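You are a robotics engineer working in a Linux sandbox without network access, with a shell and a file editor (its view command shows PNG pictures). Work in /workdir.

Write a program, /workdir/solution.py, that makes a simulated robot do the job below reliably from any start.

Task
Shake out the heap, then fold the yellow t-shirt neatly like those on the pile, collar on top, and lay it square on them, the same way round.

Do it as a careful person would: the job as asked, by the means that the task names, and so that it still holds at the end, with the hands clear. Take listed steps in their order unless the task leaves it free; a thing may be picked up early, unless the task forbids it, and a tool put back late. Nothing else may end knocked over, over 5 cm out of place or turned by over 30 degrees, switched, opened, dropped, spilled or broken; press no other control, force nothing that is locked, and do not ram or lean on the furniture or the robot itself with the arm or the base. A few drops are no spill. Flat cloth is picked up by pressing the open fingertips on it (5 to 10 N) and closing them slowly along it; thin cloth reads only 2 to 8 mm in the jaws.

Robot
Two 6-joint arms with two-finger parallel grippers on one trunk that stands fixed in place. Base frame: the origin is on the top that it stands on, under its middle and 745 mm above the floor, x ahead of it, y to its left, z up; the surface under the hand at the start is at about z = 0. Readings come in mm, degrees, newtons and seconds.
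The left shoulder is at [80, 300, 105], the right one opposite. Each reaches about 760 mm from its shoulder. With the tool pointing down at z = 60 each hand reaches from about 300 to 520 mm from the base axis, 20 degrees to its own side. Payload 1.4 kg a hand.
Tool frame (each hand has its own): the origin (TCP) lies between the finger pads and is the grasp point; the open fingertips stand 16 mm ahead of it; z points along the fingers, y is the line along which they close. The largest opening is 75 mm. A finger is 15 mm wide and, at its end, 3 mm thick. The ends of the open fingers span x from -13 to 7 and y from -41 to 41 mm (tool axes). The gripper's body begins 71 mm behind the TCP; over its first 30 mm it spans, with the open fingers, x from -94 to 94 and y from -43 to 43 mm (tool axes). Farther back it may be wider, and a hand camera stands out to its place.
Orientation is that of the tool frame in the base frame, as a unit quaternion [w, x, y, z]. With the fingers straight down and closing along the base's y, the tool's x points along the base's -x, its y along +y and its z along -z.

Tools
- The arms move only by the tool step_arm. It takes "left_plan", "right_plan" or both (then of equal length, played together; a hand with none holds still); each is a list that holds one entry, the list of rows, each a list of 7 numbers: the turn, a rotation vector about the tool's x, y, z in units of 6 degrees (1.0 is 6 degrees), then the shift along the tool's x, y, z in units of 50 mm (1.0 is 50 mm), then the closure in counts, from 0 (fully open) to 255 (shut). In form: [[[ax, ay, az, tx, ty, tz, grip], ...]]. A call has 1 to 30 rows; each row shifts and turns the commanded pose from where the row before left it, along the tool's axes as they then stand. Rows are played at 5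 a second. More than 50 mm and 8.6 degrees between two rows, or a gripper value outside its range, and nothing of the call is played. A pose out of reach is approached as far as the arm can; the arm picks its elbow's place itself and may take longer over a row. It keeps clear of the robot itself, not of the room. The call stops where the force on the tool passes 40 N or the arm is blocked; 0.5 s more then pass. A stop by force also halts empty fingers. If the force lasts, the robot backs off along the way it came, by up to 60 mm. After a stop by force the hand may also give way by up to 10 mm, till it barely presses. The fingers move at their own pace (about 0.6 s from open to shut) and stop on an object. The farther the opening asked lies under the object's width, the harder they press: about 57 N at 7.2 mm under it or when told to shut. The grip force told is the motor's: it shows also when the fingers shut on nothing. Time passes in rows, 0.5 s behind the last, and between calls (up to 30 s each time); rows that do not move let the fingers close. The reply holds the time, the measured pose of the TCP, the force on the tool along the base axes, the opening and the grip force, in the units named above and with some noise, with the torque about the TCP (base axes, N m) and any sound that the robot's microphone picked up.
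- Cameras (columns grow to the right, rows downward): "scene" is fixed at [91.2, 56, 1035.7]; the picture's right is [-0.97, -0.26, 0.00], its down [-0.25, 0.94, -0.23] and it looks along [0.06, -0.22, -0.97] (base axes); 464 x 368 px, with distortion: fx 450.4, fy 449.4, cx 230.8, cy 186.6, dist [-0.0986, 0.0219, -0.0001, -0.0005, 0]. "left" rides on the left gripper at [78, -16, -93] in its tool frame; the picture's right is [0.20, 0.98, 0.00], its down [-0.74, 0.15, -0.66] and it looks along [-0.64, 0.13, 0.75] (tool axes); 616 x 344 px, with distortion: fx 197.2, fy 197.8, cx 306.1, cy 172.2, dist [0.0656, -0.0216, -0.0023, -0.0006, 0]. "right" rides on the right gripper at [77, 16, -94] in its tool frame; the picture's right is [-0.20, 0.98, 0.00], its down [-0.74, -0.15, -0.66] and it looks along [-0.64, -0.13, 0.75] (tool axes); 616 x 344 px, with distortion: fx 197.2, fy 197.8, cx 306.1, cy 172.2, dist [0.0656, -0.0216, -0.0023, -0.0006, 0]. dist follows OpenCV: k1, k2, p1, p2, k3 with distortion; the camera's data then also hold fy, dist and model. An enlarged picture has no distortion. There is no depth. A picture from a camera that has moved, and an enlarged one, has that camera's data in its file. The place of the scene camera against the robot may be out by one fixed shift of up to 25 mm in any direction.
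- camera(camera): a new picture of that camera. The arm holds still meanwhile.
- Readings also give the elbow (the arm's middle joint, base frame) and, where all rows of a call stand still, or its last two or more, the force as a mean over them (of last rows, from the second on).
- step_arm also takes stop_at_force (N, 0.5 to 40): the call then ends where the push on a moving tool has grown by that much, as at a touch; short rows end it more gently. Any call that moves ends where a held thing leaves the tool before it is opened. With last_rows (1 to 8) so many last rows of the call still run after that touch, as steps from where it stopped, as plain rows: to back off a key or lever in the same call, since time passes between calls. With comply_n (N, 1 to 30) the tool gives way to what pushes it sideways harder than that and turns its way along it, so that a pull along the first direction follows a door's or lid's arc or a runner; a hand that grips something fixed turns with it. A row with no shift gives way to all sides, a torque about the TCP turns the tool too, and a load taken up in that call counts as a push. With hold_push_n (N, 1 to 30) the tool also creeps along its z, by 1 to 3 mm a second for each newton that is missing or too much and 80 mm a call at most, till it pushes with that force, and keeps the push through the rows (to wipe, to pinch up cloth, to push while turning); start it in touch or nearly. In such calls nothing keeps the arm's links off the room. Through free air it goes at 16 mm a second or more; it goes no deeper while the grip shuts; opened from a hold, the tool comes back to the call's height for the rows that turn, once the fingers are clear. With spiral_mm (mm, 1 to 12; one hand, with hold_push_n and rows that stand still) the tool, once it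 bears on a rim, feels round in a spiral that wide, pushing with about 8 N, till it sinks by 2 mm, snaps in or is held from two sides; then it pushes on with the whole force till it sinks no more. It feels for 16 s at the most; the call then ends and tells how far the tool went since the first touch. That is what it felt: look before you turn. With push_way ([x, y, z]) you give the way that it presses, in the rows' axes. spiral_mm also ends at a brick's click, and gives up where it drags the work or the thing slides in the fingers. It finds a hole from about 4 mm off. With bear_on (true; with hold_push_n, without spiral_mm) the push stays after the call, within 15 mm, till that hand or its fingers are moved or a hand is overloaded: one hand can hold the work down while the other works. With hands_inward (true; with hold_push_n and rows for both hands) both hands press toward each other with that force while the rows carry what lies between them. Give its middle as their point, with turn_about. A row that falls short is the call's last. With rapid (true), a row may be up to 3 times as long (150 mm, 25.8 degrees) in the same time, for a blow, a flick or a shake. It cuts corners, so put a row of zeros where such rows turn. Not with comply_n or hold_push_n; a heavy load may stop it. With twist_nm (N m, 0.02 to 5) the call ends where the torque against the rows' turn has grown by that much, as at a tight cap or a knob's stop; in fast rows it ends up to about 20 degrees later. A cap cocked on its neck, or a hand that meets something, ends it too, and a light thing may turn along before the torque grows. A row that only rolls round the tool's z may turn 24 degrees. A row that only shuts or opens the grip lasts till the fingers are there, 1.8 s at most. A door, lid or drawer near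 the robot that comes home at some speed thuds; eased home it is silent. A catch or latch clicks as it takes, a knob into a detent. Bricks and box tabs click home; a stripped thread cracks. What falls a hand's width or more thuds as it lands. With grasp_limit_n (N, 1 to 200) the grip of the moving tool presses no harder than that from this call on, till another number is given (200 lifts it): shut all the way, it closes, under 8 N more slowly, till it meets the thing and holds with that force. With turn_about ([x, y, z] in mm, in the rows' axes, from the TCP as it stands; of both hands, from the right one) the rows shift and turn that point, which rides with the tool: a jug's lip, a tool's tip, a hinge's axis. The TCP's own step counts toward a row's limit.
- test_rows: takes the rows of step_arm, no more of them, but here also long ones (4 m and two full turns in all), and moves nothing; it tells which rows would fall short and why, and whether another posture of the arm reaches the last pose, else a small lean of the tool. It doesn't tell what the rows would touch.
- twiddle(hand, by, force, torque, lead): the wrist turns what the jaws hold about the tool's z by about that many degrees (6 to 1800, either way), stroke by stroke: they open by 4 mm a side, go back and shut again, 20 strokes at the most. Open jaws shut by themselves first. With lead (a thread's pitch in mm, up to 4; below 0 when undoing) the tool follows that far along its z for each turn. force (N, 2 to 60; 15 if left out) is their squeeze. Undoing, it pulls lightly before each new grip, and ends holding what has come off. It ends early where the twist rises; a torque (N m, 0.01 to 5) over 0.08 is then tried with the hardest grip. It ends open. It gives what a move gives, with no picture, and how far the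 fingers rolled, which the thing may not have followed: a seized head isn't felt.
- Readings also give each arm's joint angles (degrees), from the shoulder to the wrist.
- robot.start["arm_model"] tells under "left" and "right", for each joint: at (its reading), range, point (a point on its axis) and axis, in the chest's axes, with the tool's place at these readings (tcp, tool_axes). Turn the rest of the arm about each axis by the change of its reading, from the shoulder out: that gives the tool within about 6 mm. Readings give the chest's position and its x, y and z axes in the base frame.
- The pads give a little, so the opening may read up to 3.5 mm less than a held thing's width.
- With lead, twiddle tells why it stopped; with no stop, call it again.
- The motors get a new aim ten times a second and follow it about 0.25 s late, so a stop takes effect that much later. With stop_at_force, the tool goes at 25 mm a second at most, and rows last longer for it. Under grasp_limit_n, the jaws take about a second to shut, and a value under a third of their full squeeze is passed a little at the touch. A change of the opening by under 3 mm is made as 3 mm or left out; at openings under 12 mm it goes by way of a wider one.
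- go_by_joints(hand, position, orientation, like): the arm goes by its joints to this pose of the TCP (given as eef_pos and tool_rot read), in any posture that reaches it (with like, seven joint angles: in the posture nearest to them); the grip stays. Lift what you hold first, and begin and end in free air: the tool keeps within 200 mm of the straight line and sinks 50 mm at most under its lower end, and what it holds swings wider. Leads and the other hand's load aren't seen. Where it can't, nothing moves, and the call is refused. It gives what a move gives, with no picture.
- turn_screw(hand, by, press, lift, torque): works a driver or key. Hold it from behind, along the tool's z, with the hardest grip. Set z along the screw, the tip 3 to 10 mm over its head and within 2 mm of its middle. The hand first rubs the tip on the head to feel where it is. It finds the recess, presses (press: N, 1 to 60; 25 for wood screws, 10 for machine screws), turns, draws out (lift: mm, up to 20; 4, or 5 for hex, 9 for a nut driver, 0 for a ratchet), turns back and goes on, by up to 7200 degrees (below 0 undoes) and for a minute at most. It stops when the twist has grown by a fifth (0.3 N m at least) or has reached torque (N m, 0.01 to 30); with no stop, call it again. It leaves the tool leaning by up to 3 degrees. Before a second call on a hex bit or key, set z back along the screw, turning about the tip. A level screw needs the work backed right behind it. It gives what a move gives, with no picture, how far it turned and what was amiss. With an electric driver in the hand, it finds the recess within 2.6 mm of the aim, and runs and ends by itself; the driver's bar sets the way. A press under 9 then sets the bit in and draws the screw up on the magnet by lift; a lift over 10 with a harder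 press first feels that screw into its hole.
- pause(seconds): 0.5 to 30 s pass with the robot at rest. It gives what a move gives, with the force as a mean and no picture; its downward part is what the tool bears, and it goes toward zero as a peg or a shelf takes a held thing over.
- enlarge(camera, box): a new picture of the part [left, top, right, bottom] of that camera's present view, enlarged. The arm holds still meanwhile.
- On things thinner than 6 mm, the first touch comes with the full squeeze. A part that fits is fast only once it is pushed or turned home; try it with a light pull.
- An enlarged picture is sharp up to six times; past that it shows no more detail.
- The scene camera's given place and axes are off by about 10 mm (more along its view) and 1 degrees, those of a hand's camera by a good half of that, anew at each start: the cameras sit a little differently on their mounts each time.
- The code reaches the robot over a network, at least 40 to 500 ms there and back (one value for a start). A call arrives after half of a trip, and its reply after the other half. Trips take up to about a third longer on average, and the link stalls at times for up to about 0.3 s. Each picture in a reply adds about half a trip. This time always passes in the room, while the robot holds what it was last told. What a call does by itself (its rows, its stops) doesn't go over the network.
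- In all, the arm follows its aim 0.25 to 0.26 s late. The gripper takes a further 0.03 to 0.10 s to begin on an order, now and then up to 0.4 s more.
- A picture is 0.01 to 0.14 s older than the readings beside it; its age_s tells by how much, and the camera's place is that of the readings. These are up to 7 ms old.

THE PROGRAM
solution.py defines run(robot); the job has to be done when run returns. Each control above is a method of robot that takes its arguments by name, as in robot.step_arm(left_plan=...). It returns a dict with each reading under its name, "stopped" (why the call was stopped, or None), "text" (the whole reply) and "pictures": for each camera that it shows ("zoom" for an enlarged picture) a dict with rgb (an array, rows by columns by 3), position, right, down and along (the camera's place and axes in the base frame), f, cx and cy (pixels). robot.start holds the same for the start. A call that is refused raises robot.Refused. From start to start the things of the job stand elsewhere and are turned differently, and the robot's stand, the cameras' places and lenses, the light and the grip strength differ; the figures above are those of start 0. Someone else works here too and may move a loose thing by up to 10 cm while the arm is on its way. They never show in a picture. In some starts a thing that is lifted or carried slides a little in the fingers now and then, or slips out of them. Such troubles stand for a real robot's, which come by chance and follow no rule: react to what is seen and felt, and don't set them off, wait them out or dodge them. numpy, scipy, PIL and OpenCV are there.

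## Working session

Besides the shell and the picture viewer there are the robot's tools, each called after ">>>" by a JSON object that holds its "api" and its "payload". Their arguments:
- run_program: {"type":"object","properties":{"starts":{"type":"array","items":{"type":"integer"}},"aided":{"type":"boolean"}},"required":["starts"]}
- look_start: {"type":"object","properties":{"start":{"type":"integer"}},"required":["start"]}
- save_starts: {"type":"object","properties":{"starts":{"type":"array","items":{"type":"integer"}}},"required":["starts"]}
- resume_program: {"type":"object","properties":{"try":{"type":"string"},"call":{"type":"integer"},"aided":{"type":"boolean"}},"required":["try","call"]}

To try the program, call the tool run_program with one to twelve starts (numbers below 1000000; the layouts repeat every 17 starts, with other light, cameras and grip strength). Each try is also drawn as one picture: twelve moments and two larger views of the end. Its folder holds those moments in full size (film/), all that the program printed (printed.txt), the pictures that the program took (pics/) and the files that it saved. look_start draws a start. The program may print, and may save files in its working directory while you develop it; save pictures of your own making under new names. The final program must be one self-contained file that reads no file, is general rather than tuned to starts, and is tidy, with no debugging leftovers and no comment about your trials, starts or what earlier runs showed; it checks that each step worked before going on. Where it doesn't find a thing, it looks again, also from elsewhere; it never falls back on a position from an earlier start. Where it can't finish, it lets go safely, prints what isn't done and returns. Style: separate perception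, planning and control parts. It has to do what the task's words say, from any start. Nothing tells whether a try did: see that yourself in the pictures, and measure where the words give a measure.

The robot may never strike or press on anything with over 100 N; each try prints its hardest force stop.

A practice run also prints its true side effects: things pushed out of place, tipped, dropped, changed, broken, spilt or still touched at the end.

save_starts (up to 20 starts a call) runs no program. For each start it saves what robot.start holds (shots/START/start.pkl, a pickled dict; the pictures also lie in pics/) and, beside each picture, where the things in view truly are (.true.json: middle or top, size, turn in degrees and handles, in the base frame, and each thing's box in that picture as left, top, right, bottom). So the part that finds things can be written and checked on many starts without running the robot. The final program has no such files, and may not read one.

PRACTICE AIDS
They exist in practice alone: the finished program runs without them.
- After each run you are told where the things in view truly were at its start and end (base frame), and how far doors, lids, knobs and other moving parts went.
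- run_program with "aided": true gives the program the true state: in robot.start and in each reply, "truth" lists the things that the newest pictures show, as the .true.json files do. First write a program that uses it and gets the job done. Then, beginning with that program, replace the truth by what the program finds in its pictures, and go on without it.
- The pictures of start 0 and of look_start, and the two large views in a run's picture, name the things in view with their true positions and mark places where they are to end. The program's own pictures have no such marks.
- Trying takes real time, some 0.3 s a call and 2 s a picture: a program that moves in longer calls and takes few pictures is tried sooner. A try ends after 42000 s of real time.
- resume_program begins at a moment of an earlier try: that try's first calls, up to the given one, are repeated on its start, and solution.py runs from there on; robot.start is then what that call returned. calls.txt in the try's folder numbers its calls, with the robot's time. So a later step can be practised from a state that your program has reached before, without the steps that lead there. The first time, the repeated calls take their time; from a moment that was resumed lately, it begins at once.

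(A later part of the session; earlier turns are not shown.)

View /workdir/tmp/a.png

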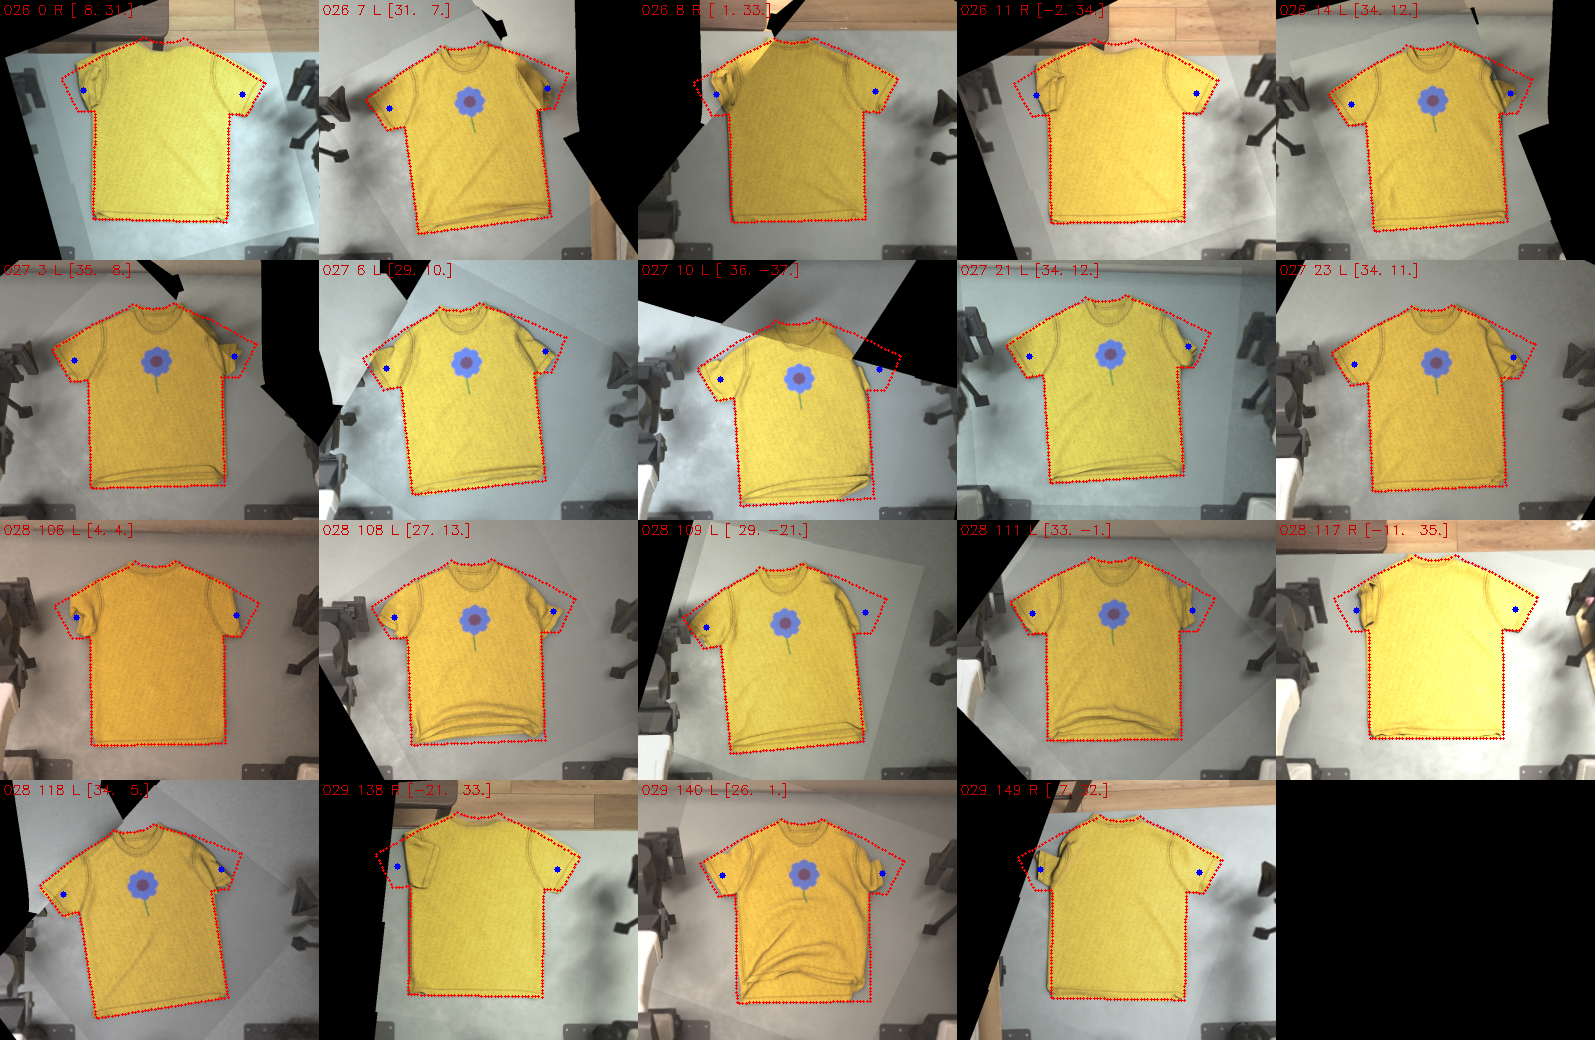

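```bash
cd /workdir; ls; ls src tmp; wc -l src/*.py; cat solution.py
```

```text
pics
runs
shots
solution.py
src
start0
tmp
src:
__pycache__
a_head.py
b_sight.py
c_reach.py
ctl0.py
d_calib.py
dev.py
e_arms.py
f_station.py
g_shirt.py
h_moves.py
i_plans.py
j_job.py
kin.py
resume.py
t1x.py
x_ops.py

tmp:
__pycache__
a.png
b.png
body.pkl
brief.sh
build.py
built.py
c1.py
c10.py
c11.py
c12.py
c13.py
c14.py
c15.py
c16.py
c17.py
c18.py
c2.py
c3.pkl
c3.py
c4.py
c5.py
c6.py
c7.py
c8.py
c9.py
d1.py
d2.py
d3.py
d4.py
d5.py
d6.py
d7.py
d8.py
d9.py
dev_err.py
dry.sh
e1.py
e10.py
e11.py
e12.py
e13.py
e14.py
e14_1.pkl
e14_10.pkl
e14_11.pkl
e14_12.pkl
e14_13.pkl
e14_14.pkl
e14_15.pkl
e14_3.pkl
e14_7.pkl
e14_8.pkl
e14_9.pkl
e15.py
e16.py
e17.py
e18.py
e19.py
e2.py
e20.py
e21.py
e22.py
e23.py
e24.py
e29.py
e29b.py
e29c.py
e29d.py
e3.py
e31.py
e32.py
e33.py
e34.py
e35.py
e36.py
e37.py
e38.py
e39.py
e4.py
e40.py
e5.py
e6.py
e7.py
e8.py
e9.py
ed.py
err.txt
f1.py
f2.py
f3.py
f_start0
f_start1
f_start10
f_start11
f_start12
f_start13
f_start14
f_start15
f_start16
f_start2
f_start20
f_start21
f_start22
f_start23
f_start24
f_start26
f_start27
f_start3
f_start31
f_start33
f_start4
f_start5
f_start6
f_start7
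f_start8
f_start9
fake.py
fin.py
g.py
g1.py
g2.py
g3.py
gaps.py
geo.py
h2.py
h3.py
h4.py
h5.py
h6.py
h7.py
h8.py
h9.py
hm.py
i1.py
j1.py
j2.py
j3.py
j4.py
j5.py
k.py
k1.py
k2.py
k3.py
k4.py
k5.py
k6.py
k7.py
k8.py
k9.py
last.py
lm.py
m.py
m1.py
maps.py
mont.py
n1.py
n2.py
n3.py
n4.py
n5.py
n6.py
n7.py
o1.txt
o2.txt
o9.txt
old
p1.py
p10.py
p2.py
p3.py
p4.py
p5.py
p6.py
p7.py
p8.py
p9.py
pin.py
pr.py
sol013.py
sol019.py
sol020.py
sol021.py
sol022.py
sol025.py
sol026.py
sol_dev.py
sol_ret.py
src017
src018
src019
src020
src021
src022
src025
src026
src027
src028
src029
sum.sh
tc.py
why.py
x.py
    65 src/a_head.py
   176 src/b_sight.py
   340 src/c_reach.py
    41 src/ctl0.py
   157 src/d_calib.py
    89 src/dev.py
   121 src/e_arms.py
   191 src/f_station.py
   132 src/g_shirt.py
   224 src/h_moves.py
   557 src/i_plans.py
   267 src/j_job.py
    30 src/kin.py
    15 src/resume.py
    28 src/t1x.py
    38 src/x_ops.py
  2471 total
import sys; sys.path.insert(0,'/workdir/src')
import j_job
from dev import *
def run(robot):
    j_job.V.update(hangs=7)
    guarded(j_job.run)(robot)
```

```bash
cd /workdir; cat src/j_job.py
```

```text
from h_moves import *
# =============================================================================
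# The job
# =============================================================================

PACKET_TOP = PILE_TOP + 28.0
FLAT_FIT, FOLDED_FIT, EDGE_TOLERANCE = 0.62, 0.45, 25.0


class Job:
    def __init__(self, robot):
        self.station = Station(robot)
        self.handler = Handler(self.station)
        self.arms, self.cell = self.station.arms, self.station.cell
        self.cloth = self.shape = self.frame = self.fit = None
        self.pile_hand = self.pile_place = self.home = self.pile = None
        self.top, self.surveys = (pink, PILE_TOP), [9, 7]

    def prepare(self):
        self.pile_hand, glimpsed = self.station.spot_pile()
        self.cell.open_side = SIDE[self.pile_hand]
        area, centre = patch_in(self.station.view_from_above(self.pile_hand, glimpsed), *self.top)
        self.pile_place = centre if area else glimpsed
        self.station.robot.note('pile at', glimpsed, area, centre)  # DEV
        self.station.calibrate(self.pile_place)
        self.home = self.pile = self.find_pile(self.pile_place)

    def locate(self, shape, guess, shift=80, turn=25):
        """Looks at the shirt, which should have this shape, and tells how well it has."""
        self.cloth, self.shape = self.station.look(15.0 if shape is FOLDED else 4.0), shape
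        self.frame, self.fit = match(self.cloth, shape, guess, shift, turn)
        self.station.robot.show(None, self.cloth.rgb, [], [self.cloth.outline, self.frame.place(shape)])  # DEV
        self.station.robot.note('located', self.station.robot.name, self.frame.origin, round(self.frame.heading, 1), round(self.fit, 2), self.cloth.area)  # DEV
        return self.fit

    def stage(self, number, name):  # DEV
        self.station.robot.stage, self.station.robot.name, self.station.robot.probing = number, name, bool(number)  # DEV
# DEV
    @staticmethod
    def check(fine, trouble):
        if not fine:
            raise Untidy(trouble)

    def insist(self, step, *arguments):
        """Takes a step; where the fingers miss the cloth, looks again and repeats it."""
        for _ in range(3):
            try:
                return step(*arguments)
            except Missed as trouble:
                self.station.robot.note('Missed', trouble)  # DEV
                if self.frame:
                    self.locate(self.shape, self.frame, 110, 15)
        return step(*arguments)

    def hang_by_tips(self, skirt, askew):
        self.cloth, self.frame = self.station.look(), None
        self.station.robot.show('heap', self.cloth.rgb, [grip.point for grip in tip_grips(self.cloth, skirt, askew)[0].values()])  # DEV
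        self.handler.shake_out(tip_grips(self.cloth, skirt, askew), self.cloth, BY_CUFFS)
        return self.locate(pattern(end=295), Frame([480, 45 * self.cell.open_side], 180))

    def hang_by_hem(self):
        self.handler.shake_out([hem_grips(self.cloth, self.frame, slack) for slack in ((9, -27), (54, -63))], self.cloth, BY_HEM)
        return self.locate(pattern(), Frame([155, 0], BY_HEM.slant * self.cell.open_side))

    def hang_by_flank(self):
        side, hands = self.cell.open_side, (self.pile_hand, OTHER[self.pile_hand])
        self.handler.shake_out([dict(zip(hands, flank_grips(self.cloth, self.frame, side)))], self.cloth, BY_FLANK)
        self.locate(SKIRT, Frame([340, 120 * side], -90 * side))

    def survey(self):
        if self.surveys:
            self.station.survey(self.cloth, self.frame, self.surveys.pop(0))
            self.locate(self.shape, self.frame, 30, 5)

    def spread_out(self):
        """Shakes the shirt out by its tips until its hem shows, and then by the hem until all of it lies flat.

        The hands cannot turn the folded shirt right round, so the way that the pile faces decides which face has to be up now.
        """
        askew, face_up = False, abs(self.pile.heading) < 90
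        flips = V.get('flips', 0)  # DEV
        for _ in range(10):
            if _ >= V.get('hangs', 10): break  # DEV
            skirt = self.frame and find_skirt(self.cloth, self.frame)
            try:
                if skirt:
                    self.shape, self.frame = SKIRT, skirt
                    self.survey()
                    self.stage('1', 'hem')  # DEV
                    with contextlib.suppress(NoWay, Missed):
                        if self.insist(self.hang_by_hem) > FLAT_FIT and abs(self.frame.heading) < 12:
                            if flips: flips -= 1; self.stage('', 'flank'); self.insist(self.hang_by_flank); continue  # DEV
                            if (self.cloth.flower is not None) == face_up:
                                return self.survey()
                            self.stage('', 'flank')  # DEV
                            self.insist(self.hang_by_flank)
                        continue
                self.stage('', 'cuff')  # DEV
                self.insist(self.hang_by_tips, skirt, askew)
                askew = True
            except Slipped:
                self.station.robot.note('Slipped')  # DEV
                self.frame, askew = None, False
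        raise Setback("the shirt does not come to lie flat")

    def hang_by_side(self, folded):
        """Lays the shirt out face down, hanging from the line of its first fold, or from that fold if it is there."""
        side, hands = self.cell.open_side, (self.pile_hand, OTHER[self.pile_hand])
        if folded:
            self.handler.shake_out([fold_edge_grips(self.cloth, self.frame, -side, slack) for slack in (18, 36)], self.cloth, BY_FOLD)
        else:
            self.handler.shake_out([dict(zip(hands, fold_line_grips(self.cloth, self.frame, side, inset)))
                                    for inset in (15, 24, 35, 50)], self.cloth, BY_FOLD_LINE)
        return self.locate(without_corner(pattern([-side]), side), Frame([312, 212 * side], -90 * side))

    def turn_over(self):
        self.stage('2', 'sidehang')  # DEV
        for number in range(4):
            self.check(self.insist(self.hang_by_side, number > 0) > FOLDED_FIT, "the shirt did not land flat when it was turned over")
            self.stage(f'2{"abcd"[number]}', 'rehang')  # DEV
            if number < V.get('rehang', 0): continue  # DEV
            if has_corner(self.cloth, self.frame, self.cell.open_side) and 288 < self.frame.origin[0] < 332:
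                return

    def fold_side(self, side, folded):
        """Folds in what sticks out on one side, with both hands at once if they can."""
        moves = side_fold(self.cloth, self.frame, side)
        if not moves:
            return
        try:
            self.handler.carry([moves], self.cloth, 40.0, 10.0)
        except NoWay:
            self.station.robot.note('one by one')  # DEV
            for move in moves:
                self.handler.carry([[move]], self.cloth, 40.0, 10.0)
        self.locate(pattern(folded), self.frame, 20, 5)

    def fold_sides(self):
        """Folds both sides over the back; a shirt that lies face up is turned over with the first of them."""
        side = self.cell.open_side
        if self.cloth.flower is None:
            self.stage('2', 'side')  # DEV
            self.insist(self.fold_side, side, [side])
            side = -side
        else:
            self.turn_over()
        self.stage('3', 'side')  # DEV
        self.insist(self.fold_side, side, (1, -1))
        self.stage('', 'tuck')  # DEV
        for side in (-side, side):
            with contextlib.suppress(NoWay, Missed):
                self.insist(self.fold_side, side, (1, -1))
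        self.check(self.fit > FOLDED_FIT, "the sides are not folded in straight")

    def fold_across(self):
        self.handler.carry(cross_folds(self.cloth, self.frame), self.cloth)
        self.check(self.locate(FOLDED, self.frame, 40, 10) > FOLDED_FIT, "the hem did not come to lie on the shoulders")

    def see_top(self, place):
        colour, z = self.top
        return self.station.look_at_pile(self.pile_hand, place, colour, z - 6)

    def find_pile(self, place):
        """The frame of the pile that stands near a place."""
        for _ in range(3):
            top = self.see_top(place)
            if np.linalg.norm(top.centre - place) < 30:
                break
            place = top.centre
        pile, fit = folded_frame(top, self.pile)
        self.station.robot.show('pile', top.rgb, [top.flower], [top.outline, pile.place(PILED)])  # DEV
        self.station.robot.note('pile', pile.place(FOLDED_MIDDLE), round(pile.heading, 1), round(fit, 2), top.area, pile.local(top.flower), self.station.robot.things())  # DEV
        return pile

    def way_onto(self, pile):
        """Moves by which the hands can lay the shirt on a pile that stands there, or None."""
        self.cell.pile = pile
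        options = (stacking(self.cloth, self.frame, pile, span) for span in FOLD_SPANS)
        return next((moves for moves in options if any(carries(self.cell, self.arms.now, moves, 45.0))), None)

    def fetch_pile(self):
        """Slides the pile to where both hands reach it."""
        self.home = self.pile = self.find_pile(self.pile_place)
        for goal in itertools.islice(filter(self.way_onto, pile_places(self.cloth, self.pile)), 3):
            self.station.robot.note('goal', goal.place(FOLDED_MIDDLE), goal.heading)  # DEV
            self.cell.pile = None
            path, self.pile = dragging(self.cell, self.pile_hand, self.pile, goal), goal
            self.pile = self.find_pile(self.handler.drag(self.pile_hand, path))
            if self.way_onto(self.pile):
                return
        raise NoWay("there is no place where both hands reach the pile")

    def lay_on(self):
        self.check(self.fit > FOLDED_FIT, "the folded shirt has come apart")
        moves = self.way_onto(self.pile)
        if not moves:
            raise NoWay("the hands cannot take the shirt to the pile")
        self.handler.carry([moves], self.cloth)
        self.top = (yellow, PACKET_TOP)

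    def inspect(self):
        """Whether the shirt lies face up and square on the pile."""
        top = self.see_top(self.pile.place(FOLDED_MIDDLE))
        self.station.robot.show('top', top.rgb, [], [top.outline, self.pile.place(PILED)])  # DEV
        self.station.robot.note('margins', margins(top, self.pile), top.flower is not None and self.pile.local(top.flower), self.station.robot.things())  # DEV
        self.station.robot.close_ups(self)  # DEV
        return top.flower is not None and abs(margins(top, self.pile)).max() < EDGE_TOLERANCE

    def return_pile(self):
        """Pushes the board back to its place stroke by stroke, and looks after each where the top shirt has got to."""
        self.cell.pile, home = None, self.home.place(FOLDED_MIDDLE)
        outline = self.pile.local(self.see_top(self.pile.place(FOLDED_MIDDLE)).outline[::8])
        for _ in range(9):
            if np.linalg.norm(self.pile.place(FOLDED_MIDDLE) - home) < 22:
                break
            points, headings, guess = push_stroke(self.pile, waypoint(self.pile, self.home))
            self.handler.push(*pushing(self.cell, (self.pile_hand, OTHER[self.pile_hand]), points, headings), direction(headings[-1]))
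            self.pile = guess
            top = self.see_top(guess.place(FOLDED_MIDDLE))
            seen, fit = match(top, outline, Frame(top.centre, guess.heading, outline.mean(0)), 20, 30)
            if fit > FLAT_FIT or np.linalg.norm(top.centre - guess.place(outline.mean(0))) > 90:
                self.pile = seen
            self.station.robot.show('back', top.rgb, [], [top.outline, self.pile.place(outline)])  # DEV
            self.station.robot.note('back', guess.place(FOLDED_MIDDLE), round(guess.heading), '->', self.pile.place(FOLDED_MIDDLE), round(self.pile.heading), round(fit, 2), self.station.robot.things())  # DEV
        self.station.robot.close_ups(self, 'home')  # DEV
        if np.linalg.norm(self.pile.place(FOLDED_MIDDLE) - home) > 40 or abs(wrap(self.pile.heading - self.home.heading)) > 25:
            raise Setback("the pile is not quite back in its place")

    def shake_and_fold(self):
        self.spread_out()
        self.fold_sides()
        self.stage('4', 'half')  # DEV
        self.insist(self.fold_across)

    def do(self):
        self.prepare()
        try:
            self.shake_and_fold()
        except Setback as trouble:
            print(f"Starting over: {trouble}.")
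            self.station.robot.note('Setback', trouble)  # DEV
            if V.get('once'): raise  # DEV
            self.handler.put_down()
            self.frame = None
            self.shake_and_fold()
        self.fetch_pile()
        self.stage('5', 'half')  # DEV
        self.insist(self.lay_on)
        self.check(self.inspect(), "the shirt does not lie square on the pile")

    def tidy_up(self):
        self.handler.put_down()
        if V.get('stay'): return  # DEV
        if self.pile is not self.home:
            self.return_pile()


def run(robot):
    job, troubles = Job(robot), []
    robot.job(job)  # DEV
    for part in (job.do, job.tidy_up, job.station.withdraw):
        try:
            part()
        except (Setback, robot.Refused) as trouble:
            robot.trace()  # DEV
            troubles.append(str(trouble))
    print(f"Not done: {'; '.join(troubles)}." if troubles else "The shirt lies folded on the pile.")
```

```bash
cd /workdir; cat src/a_head.py src/b_sight.py src/g_shirt.py
```

```text
"""Shake out a heaped t-shirt, fold it, and lay it on the pile of folded shirts.

Lengths are in mm and angles in degrees, in the robot's base frame.
"""
import contextlib
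import itertools
import re
from typing import NamedTuple

import cv2
import numpy as np
from scipy import ndimage
from scipy.optimize import least_squares
from scipy.spatial.distance import cdist
from scipy.spatial.transform import Rotation

SIDE = {"left": 1.0, "right": -1.0}
OTHER = {"left": "right", "right": "left"}
V = {}  # DEV


class Setback(Exception):
    """A step did not have the effect that it should have had."""


class NoWay(Setback):
    """A step was not begun, because the arms cannot make it."""


class Missed(Setback):
    """The fingers came up empty, and the cloth lies as before."""


class Slipped(Setback):
    """Cloth has left the fingers that held it."""


class Untidy(Setback):
    """The cloth has not taken the shape that a fold should give it."""


class Bumped(Setback):
    """A move was stopped by force."""


def unit(v):
    v = np.asarray(v, float)
    return v / max(np.linalg.norm(v), 1e-9)


def direction(angle):
    return np.array([np.cos(np.radians(angle)), np.sin(np.radians(angle))])


def bearing(v):
    return float(np.degrees(np.arctan2(v[1], v[0])))


def wrap(angle, period=360.0):
    return (angle + period / 2) % period - period / 2


def turned(points, angle):
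    c, s = direction(angle)
    return np.asarray(points, float) @ np.array([[c, s], [-s, c]])
from a_head import *
# =============================================================================
# Perception: cameras and the map of the table
# =============================================================================


class View:
    """A picture with its camera, whose place is corrected by a turn and a shift."""

    def __init__(self, picture, turn=np.eye(3), shift=np.zeros(3)):
        self.rgb = np.ascontiguousarray(picture["rgb"])
        self.position = turn @ picture["position"] + shift
        self.axes = np.array([picture["right"], picture["down"], picture["along"]]) @ turn.T
        self.focal = np.array([picture["f"], picture.get("fy", picture["f"])])
        self.centre = np.array([picture["cx"], picture["cy"]])
        self.dist = np.array(picture.get("dist", np.zeros(5)), float)
        self.size = np.array(self.rgb.shape[1::-1])
        self.fingertips = None

    def pixels(self, points):
        """Where points show in the picture; those that the camera cannot see lie far outside it."""
        x, y, z = np.moveaxis((np.asarray(points) - self.position) @ self.axes.T, -1, 0)
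        x, y = x / np.maximum(z, 1.0), y / np.maximum(z, 1.0)
        k1, k2, p1, p2, k3 = self.dist
        r2 = x * x + y * y
        scale = 1 + r2 * (k1 + r2 * (k2 + r2 * k3))
        bent = np.stack([x * scale + 2 * p1 * x * y + p2 * (r2 + 2 * x * x),
                         y * scale + 2 * p2 * x * y + p1 * (r2 + 2 * y * y)], -1)
        return np.where(((r2 < 3.2) & (z > 1))[..., None], bent * self.focal + self.centre, -1000.0)

    def clear(self, pixels, margin=0.0):
        """Which pixels lie within the picture, and not on the fingers of the hand that took it."""
        within = ((pixels >= margin) & (pixels <= self.size - 1 - margin)).all(-1)
        if self.fingertips is None:
            return within
        aside, below = np.moveaxis(pixels[..., None, :] - self.fingertips, -1, 0)
        return within & ~((below > -8).any(-1) & (aside * [-1, 1] < 10 + 1.1 * np.maximum(below, 0)).all(-1))

    def shows(self, points, margin=0.0):
        return self.clear(self.pixels(points), margin)

    def rays(self, pixels):
        flat = (np.asarray(pixels, float).reshape(-1, 1, 2) - self.centre) / self.focal
        flat = cv2.undistortPoints(flat, np.eye(3), self.dist).reshape(-1, 2)
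        return flat @ self.axes[:2] + self.axes[2]

    def sample(self, points):
        return cv2.remap(self.rgb, self.pixels(points).astype(np.float32), None, cv2.INTER_LINEAR, borderMode=cv2.BORDER_REPLICATE)


def hue_mask(rgb, hues, saturation, value=45):
    h, s, v = np.moveaxis(cv2.cvtColor(rgb.astype(np.float32), cv2.COLOR_RGB2HSV), -1, 0)
    return ((h - hues[0]) % 360 < (hues[1] - hues[0]) % 360) & (s > saturation) & (v > value)


def yellow(rgb):
    """The yellow cloth; the hue that parts it from wood follows the picture's colour cast, and glare washes it out."""
    plain = rgb[hue_mask(rgb, (38, 72), 0.47) & (rgb.max(-1) < 252)]
    hue = np.median(cv2.cvtColor(plain[None].astype(np.float32), cv2.COLOR_RGB2HSV)[0, :, 0]) if len(plain) else 47.0
    cloth = hue_mask(rgb, (hue - 7, 80), 0.27)
    saturation = np.median(1 - rgb[cloth].min(-1) / rgb[cloth].max(-1)) if cloth.any() else 1.0
    return cloth | hue_mask(rgb, (max(hue, 50) + 3, 80), saturation - 0.31, 245)


def pink(rgb):
    red, green, blue = np.moveaxis(rgb / np.maximum(rgb.max(-1, keepdims=True), 1).astype(np.float32), -1, 0)
    least = np.interp(rgb.max(-1), [60, 110, 244, 253], [0.6, 0.2, 0.085, 0.025])
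    return (red + blue - 2 * green > least) & (blue > green - 0.02)


MAP_ORIGIN, MAP_SHAPE = np.array([-140.0, -900.0]), (840, 1800)


def at_height(points, z):
    return np.insert(np.asarray(points, float), 2, z, axis=-1)


def lookup(image, points):
    """The values of a map of the table at these points."""
    cells = np.clip(np.round(np.asarray(points)[..., :2] - MAP_ORIGIN), 0, np.subtract(MAP_SHAPE, 1)).astype(int)
    return image[cells[..., 0], cells[..., 1]]


def disk(radius):
    return cv2.getStructuringElement(cv2.MORPH_ELLIPSE, (2 * radius + 1, 2 * radius + 1))


def largest_patch(mask):
    labels, count = ndimage.label(mask)
    return labels == np.bincount(labels.ravel())[1:].argmax() + 1 if count else np.zeros(mask.shape, bool)


def depth_within(mask):
    return cv2.distanceTransform(mask.astype(np.uint8), cv2.DIST_L2, 5)


def without_specks(mask):
    return cv2.morphologyEx(mask.astype(np.uint8), cv2.MORPH_OPEN, disk(2)) > 0


class TableMap:
    """The level z from above, one cell a mm, put together from one camera's views; later views cover earlier ones."""

    def __init__(self, views, z=4.0):
        points = at_height(np.moveaxis(np.indices(MAP_SHAPE), 0, -1) + MAP_ORIGIN, z)
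        self.rgb, self.seen = np.zeros(MAP_SHAPE + (3,), np.uint8), np.zeros(MAP_SHAPE, bool)
        for view in views:
            rows, columns = np.nonzero(view.shows(points[::12, ::12], -12))
            if len(rows):
                part = np.s_[12 * rows.min():12 * rows.max() + 12, 12 * columns.min():12 * columns.max() + 12]
                shown = view.shows(points[part], 1)
                self.rgb[part][shown], self.seen[part][shown] = view.sample(points[part])[shown], True

    def masks(self, colour):
        """What is seen, what is cloth of that colour, and what is blue like the flower printed on it."""
        smooth = cv2.GaussianBlur(self.rgb, (0, 0), 1.0)
        fabric = without_specks(colour(smooth))
        petals = without_specks(hue_mask(smooth, (205, 265), 0.33, 60)) & (depth_within(~fabric) < 45)
        return np.array([self.seen, fabric | petals, without_specks(hue_mask(smooth, (200, 262), 0.2, 60))])


class Patch:
    """The largest patch of a mask on the map: its outline, and how far inside it each cell lies."""

    def __init__(self, mask, seen, name):
        mask = largest_patch(cv2.morphologyEx((mask & seen).astype(np.uint8), cv2.MORPH_CLOSE, disk(2)))
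        if mask.sum() < 1500:
            raise Setback(f"the {name} is not in view")
        contour = max(cv2.findContours(mask.astype(np.uint8), cv2.RETR_EXTERNAL, cv2.CHAIN_APPROX_NONE)[0], key=len)
        self.mask = cv2.fillPoly(np.zeros(MAP_SHAPE, np.uint8), [contour], 1) > 0
        self.seen = depth_within(seen) > 4
        self.outline = contour[:, 0, ::-1] + MAP_ORIGIN
        self.area = float(self.mask.sum())
        self.centre = np.argwhere(self.mask).mean(0) + MAP_ORIGIN
        self.inside = depth_within(self.mask) - depth_within(~self.mask)

    def tips(self, radius):
        """Corners of the outline as (point, outward direction, share of their surroundings that is covered)."""
        around = np.argwhere(disk(radius))[::3] - radius
        covered = lookup(self.mask, self.outline[:, None] + around)
        share = ndimage.gaussian_filter1d(covered.mean(1), 2, mode="wrap")
        hidden = ndimage.maximum_filter1d(~lookup(self.seen, self.outline), radius, mode="wrap")
        sharpest = np.flatnonzero((share == ndimage.minimum_filter1d(share, 45, mode="wrap")) & (share < 0.44) & ~hidden)
        return [(self.outline[k], -unit(around[covered[k]].mean(0)), share[k]) for k in sorted(sharpest, key=share.item)]

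    def edge(self, point, outward, breadth=6.0, reach=60.0):
        """Where the outline lies farthest out near a point; the point itself if that is out of view."""
        along, across = turned(self.outline - point, -bearing(outward)).T
        near = np.flatnonzero((abs(along) < reach) & (abs(across) < breadth))
        if not len(near):
            return point
        found = self.outline[near[along[near] > along[near].max() - 3]].mean(0)
        return found if lookup(self.seen, found) else point


class Cloth(Patch):
    """A shirt of the given colour, and the middle of its print if that shows; later maps fill the gaps of earlier ones."""

    def __init__(self, maps, colour=yellow):
        masks = maps[0].masks(colour)
        self.rgb = maps[0].rgb.copy()
        for more in maps[1:]:
            gaps = (depth_within(masks[0]) < 4) & more.seen
            self.rgb[gaps] = more.rgb[gaps]
            masks = np.where(gaps, more.masks(colour), masks)
        seen, fabric, blue = masks
        super().__init__(fabric, seen, colour.__name__ + " shirt")
        petals = np.argwhere(largest_patch(blue & self.mask))
        self.flower = petals.mean(0) + MAP_ORIGIN if len(petals) > 1500 else None

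    def has_left(self, table):
        """Whether a newer map shows the yellow shirt reaching well beyond this outline."""
        fabric, brightness = table.masks(yellow)[1], table.rgb.max(-1)
        fabric &= brightness > 0.5 * np.median(brightness[fabric | (self.inside > 15)])
        shirt = ndimage.binary_propagation(self.inside > 15, mask=fabric)
        return (shirt & (self.inside < -12) & self.seen).sum() > 1500
from b_sight import *
# =============================================================================
# Perception: the shirt's shape
# =============================================================================
# Points of a shirt are (u, v): u runs from the hem to the collar, v across from the middle.

LENGTH, HALF_WIDTH = 437.0, 159.0
HALF_OUTLINE = np.array([(0, HALF_WIDTH), (257, HALF_WIDTH), (255, 201), (333, 243), (392, 139), (426, 61), (LENGTH, 50),
                         (426, 28), (423, 0)])
FLOWER, CUFF, EDGE_HEIGHT = np.array([290.0, 0.0]), np.array([300.0, 240.0]), 3.0
SIDE_FOLD, HEM_FOLD, CROSS_FOLD, PILE_TOP = 85.0, 67.0, 210.0, 50.0
FOLDED_MIDDLE, FOLDED_SIZE = np.array([(CROSS_FOLD + LENGTH) / 2, 0.0]), np.array([LENGTH - CROSS_FOLD, 188.0])


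class Frame:
    """A place and a heading on the table."""

    def __init__(self, point, heading, local=(0.0, 0.0)):
        self.origin, self.heading = point - turned(local, heading), float(heading)

    def place(self, points):
        return self.origin + turned(points, self.heading)

    def local(self, points):
        return turned(np.asarray(points) - self.origin, -self.heading)

    def way(self, local):
        return unit(turned(local, self.heading))


def fold_line(u):
    """The v of a side's fold: inside the pile's edge, and more so at the hem, since the cloth spreads when it is turned over."""
    return np.interp(u, [0, 280], [HEM_FOLD, SIDE_FOLD])


def pattern(sides=(), start=0.0, end=LENGTH, line=fold_line):
    """Points round a shirt whose `sides` (1, -1) are folded in, and of which u = `start` to `end` is left."""
    mask = np.zeros((500, 460), np.uint8)
    cv2.fillPoly(mask, [(np.vstack([HALF_OUTLINE, HALF_OUTLINE[::-1] * [1, -1]]) + [10, 250]).astype(np.int32)], 1)
    mask[:, :int(start) + 10] = mask[:, int(end) + 11:] = 0
    for side in sides:
        mask[(np.arange(500)[:, None] - 250) * side > line(np.arange(460) - 10)] = 0
    return cv2.findContours(mask, cv2.RETR_EXTERNAL, cv2.CHAIN_APPROX_NONE)[0][0][::8, 0] - [10.0, 250.0]


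FOLDED = pattern((1, -1), CROSS_FOLD)
PILED = FOLDED_MIDDLE + 0.96 * (pattern((1, -1), CROSS_FOLD, line=lambda u: FOLDED_SIZE[1] / 2 + 0 * u) - FOLDED_MIDDLE)
SKIRT = pattern()[pattern()[:, 0] < 220]


def match(patch, points, guess, shift=80, turn=25, pivot=None):
    """The frame near `guess` that lays a pattern's points on the outline, and the share of them that lie on it."""
    middle = points.mean(0) if pivot is None else pivot
    steps = np.arange(-shift, shift + 1, 10.0)
    places = guess.place(middle) + np.stack(np.meshgrid(steps, steps), -1).reshape(-1, 2)
    trials = []
    for heading in guess.heading + np.arange(-turn, turn + 1, 5.0):
        laid = places[:, None] + turned(points - middle, heading)
        score = np.where(lookup(patch.seen, laid), np.exp(-(lookup(patch.inside, laid) / 12)**2), 0.5).mean(1)
        trials.append((score.max(), *places[score.argmax()], heading))

    def misses(values):
        cells = Frame(values[:2], values[2], middle).place(shown) - MAP_ORIGIN
        return ndimage.map_coordinates(patch.inside, cells.T, float, order=1, mode="nearest")

    values = np.array(max(trials)[1:])
    shown = points[lookup(patch.seen, Frame(values[:2], values[2], middle).place(points))]
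    if len(shown) < len(points) / 4:
        return guess, 0.0
    values = least_squares(misses, values, loss="cauchy", f_scale=6.0, x_scale=[3.0, 3.0, 1.0]).x
    return Frame(values[:2], wrap(values[2]), middle), float((abs(misses(values)) < 10).mean())


def has_seam(cloth, frame):
    """Whether a darker line runs along the edge that the frame takes for the hem."""
    edge = np.array([cloth.edge(frame.place([0, v]), frame.way([-1, 0]), 3.0, 25.0) for v in range(-130, 131, 10)])
    points = edge[:, None, None] + turned(np.stack(np.meshgrid(range(2, 32), range(-4, 5, 2)), -1), frame.heading)
    green = cv2.GaussianBlur(cloth.rgb[..., 1].astype(np.float32), (0, 0), 0.8)
    shade = ndimage.map_coordinates(green, np.moveaxis(points - MAP_ORIGIN, -1, 0), order=1).mean(1)
    dips = np.minimum(shade[:, :-8], shade[:, 8:]) / np.maximum(shade[:, 4:-4], 1) - 1
    return np.median(ndimage.maximum_filter1d(dips, 3, axis=1), 0).max() > 0.04


def find_skirt(cloth, guess):
    """The frame of a shirt whose hem and lower flanks lie flat, or None."""
    found = [match(cloth, SKIRT, guess, 40, 10)]
    found += [match(cloth, SKIRT, Frame(cloth.centre, heading, SKIRT.mean(0)), 180, 45) for heading in range(0, 360, 90)]
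    found = [(frame, fit) for frame, fit in found if fit > 0.7 and lookup(cloth.inside, frame.place(SKIRT.mean(0))) > 40]
    return max(found, key=lambda one: one[1] + 0.35 * has_seam(cloth, one[0]))[0] if found else None


def without_corner(points, side):
    return points[(points[:, 0] > 180) | (points[:, 1] * side < 0)]


def has_corner(cloth, frame, side):
    """Whether the hem's corner on that side lies spread out."""
    return lookup(cloth.inside, frame.place([(22, side * (HALF_WIDTH - 27)), (80, side * (HALF_WIDTH - 21))])).min() > 0


def flat_edge(cloth, frame):
    """Points on the outline of the shirt's lower part, which lies flat, and the outward directions there."""
    outline = ndimage.gaussian_filter1d(cloth.outline, 2, axis=0, mode="wrap")
    (u, v), chosen = frame.local(outline).T, ndimage.minimum_filter1d(lookup(cloth.seen, outline), 20, mode="wrap")
    hem, flank = (abs(u) < 15) & (abs(v) < HALF_WIDTH - 15), (abs(abs(v) - HALF_WIDTH) < 12) & (u > 15) & (u < 160)
    chosen = np.flatnonzero(chosen & (hem | flank))[::6]
    outward = turned(np.where(hem[:, None], [-1, 0], np.sign(v)[:, None] * [0, 1]), frame.heading)
    return at_height(outline[chosen], EDGE_HEIGHT), at_height(outward[chosen], 0.0)


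def patch_in(view, colour, z):
    """The area and the middle of the patch of that colour, taken to lie at height z."""
    try:
        top = Cloth([TableMap([view], z)], colour)
    except Setback:
        return 0.0, None
    return top.area, top.centre


def folded_frame(top, guess=None):
    """The frame of a folded shirt that lies face up, by its outline and its print or a guess, and how well it fits."""
    if top.flower is not None:
        return match(top, PILED, Frame(top.flower, 0.0, FLOWER), 10, 180, FLOWER)
    if guess is None:
        raise Setback("the print of the folded shirt does not show")
    return match(top, PILED, Frame(top.centre, guess.heading, FOLDED_MIDDLE), 20, 30)


def margins(top, pile):
    """By how much a shirt reaches beyond the pile's fold, first flank, collar and second flank."""
    low, high = np.percentile(pile.local(top.outline), [2, 98], axis=0) - np.percentile(PILED, [2, 98], axis=0)
    return np.r_[-low, high]
```

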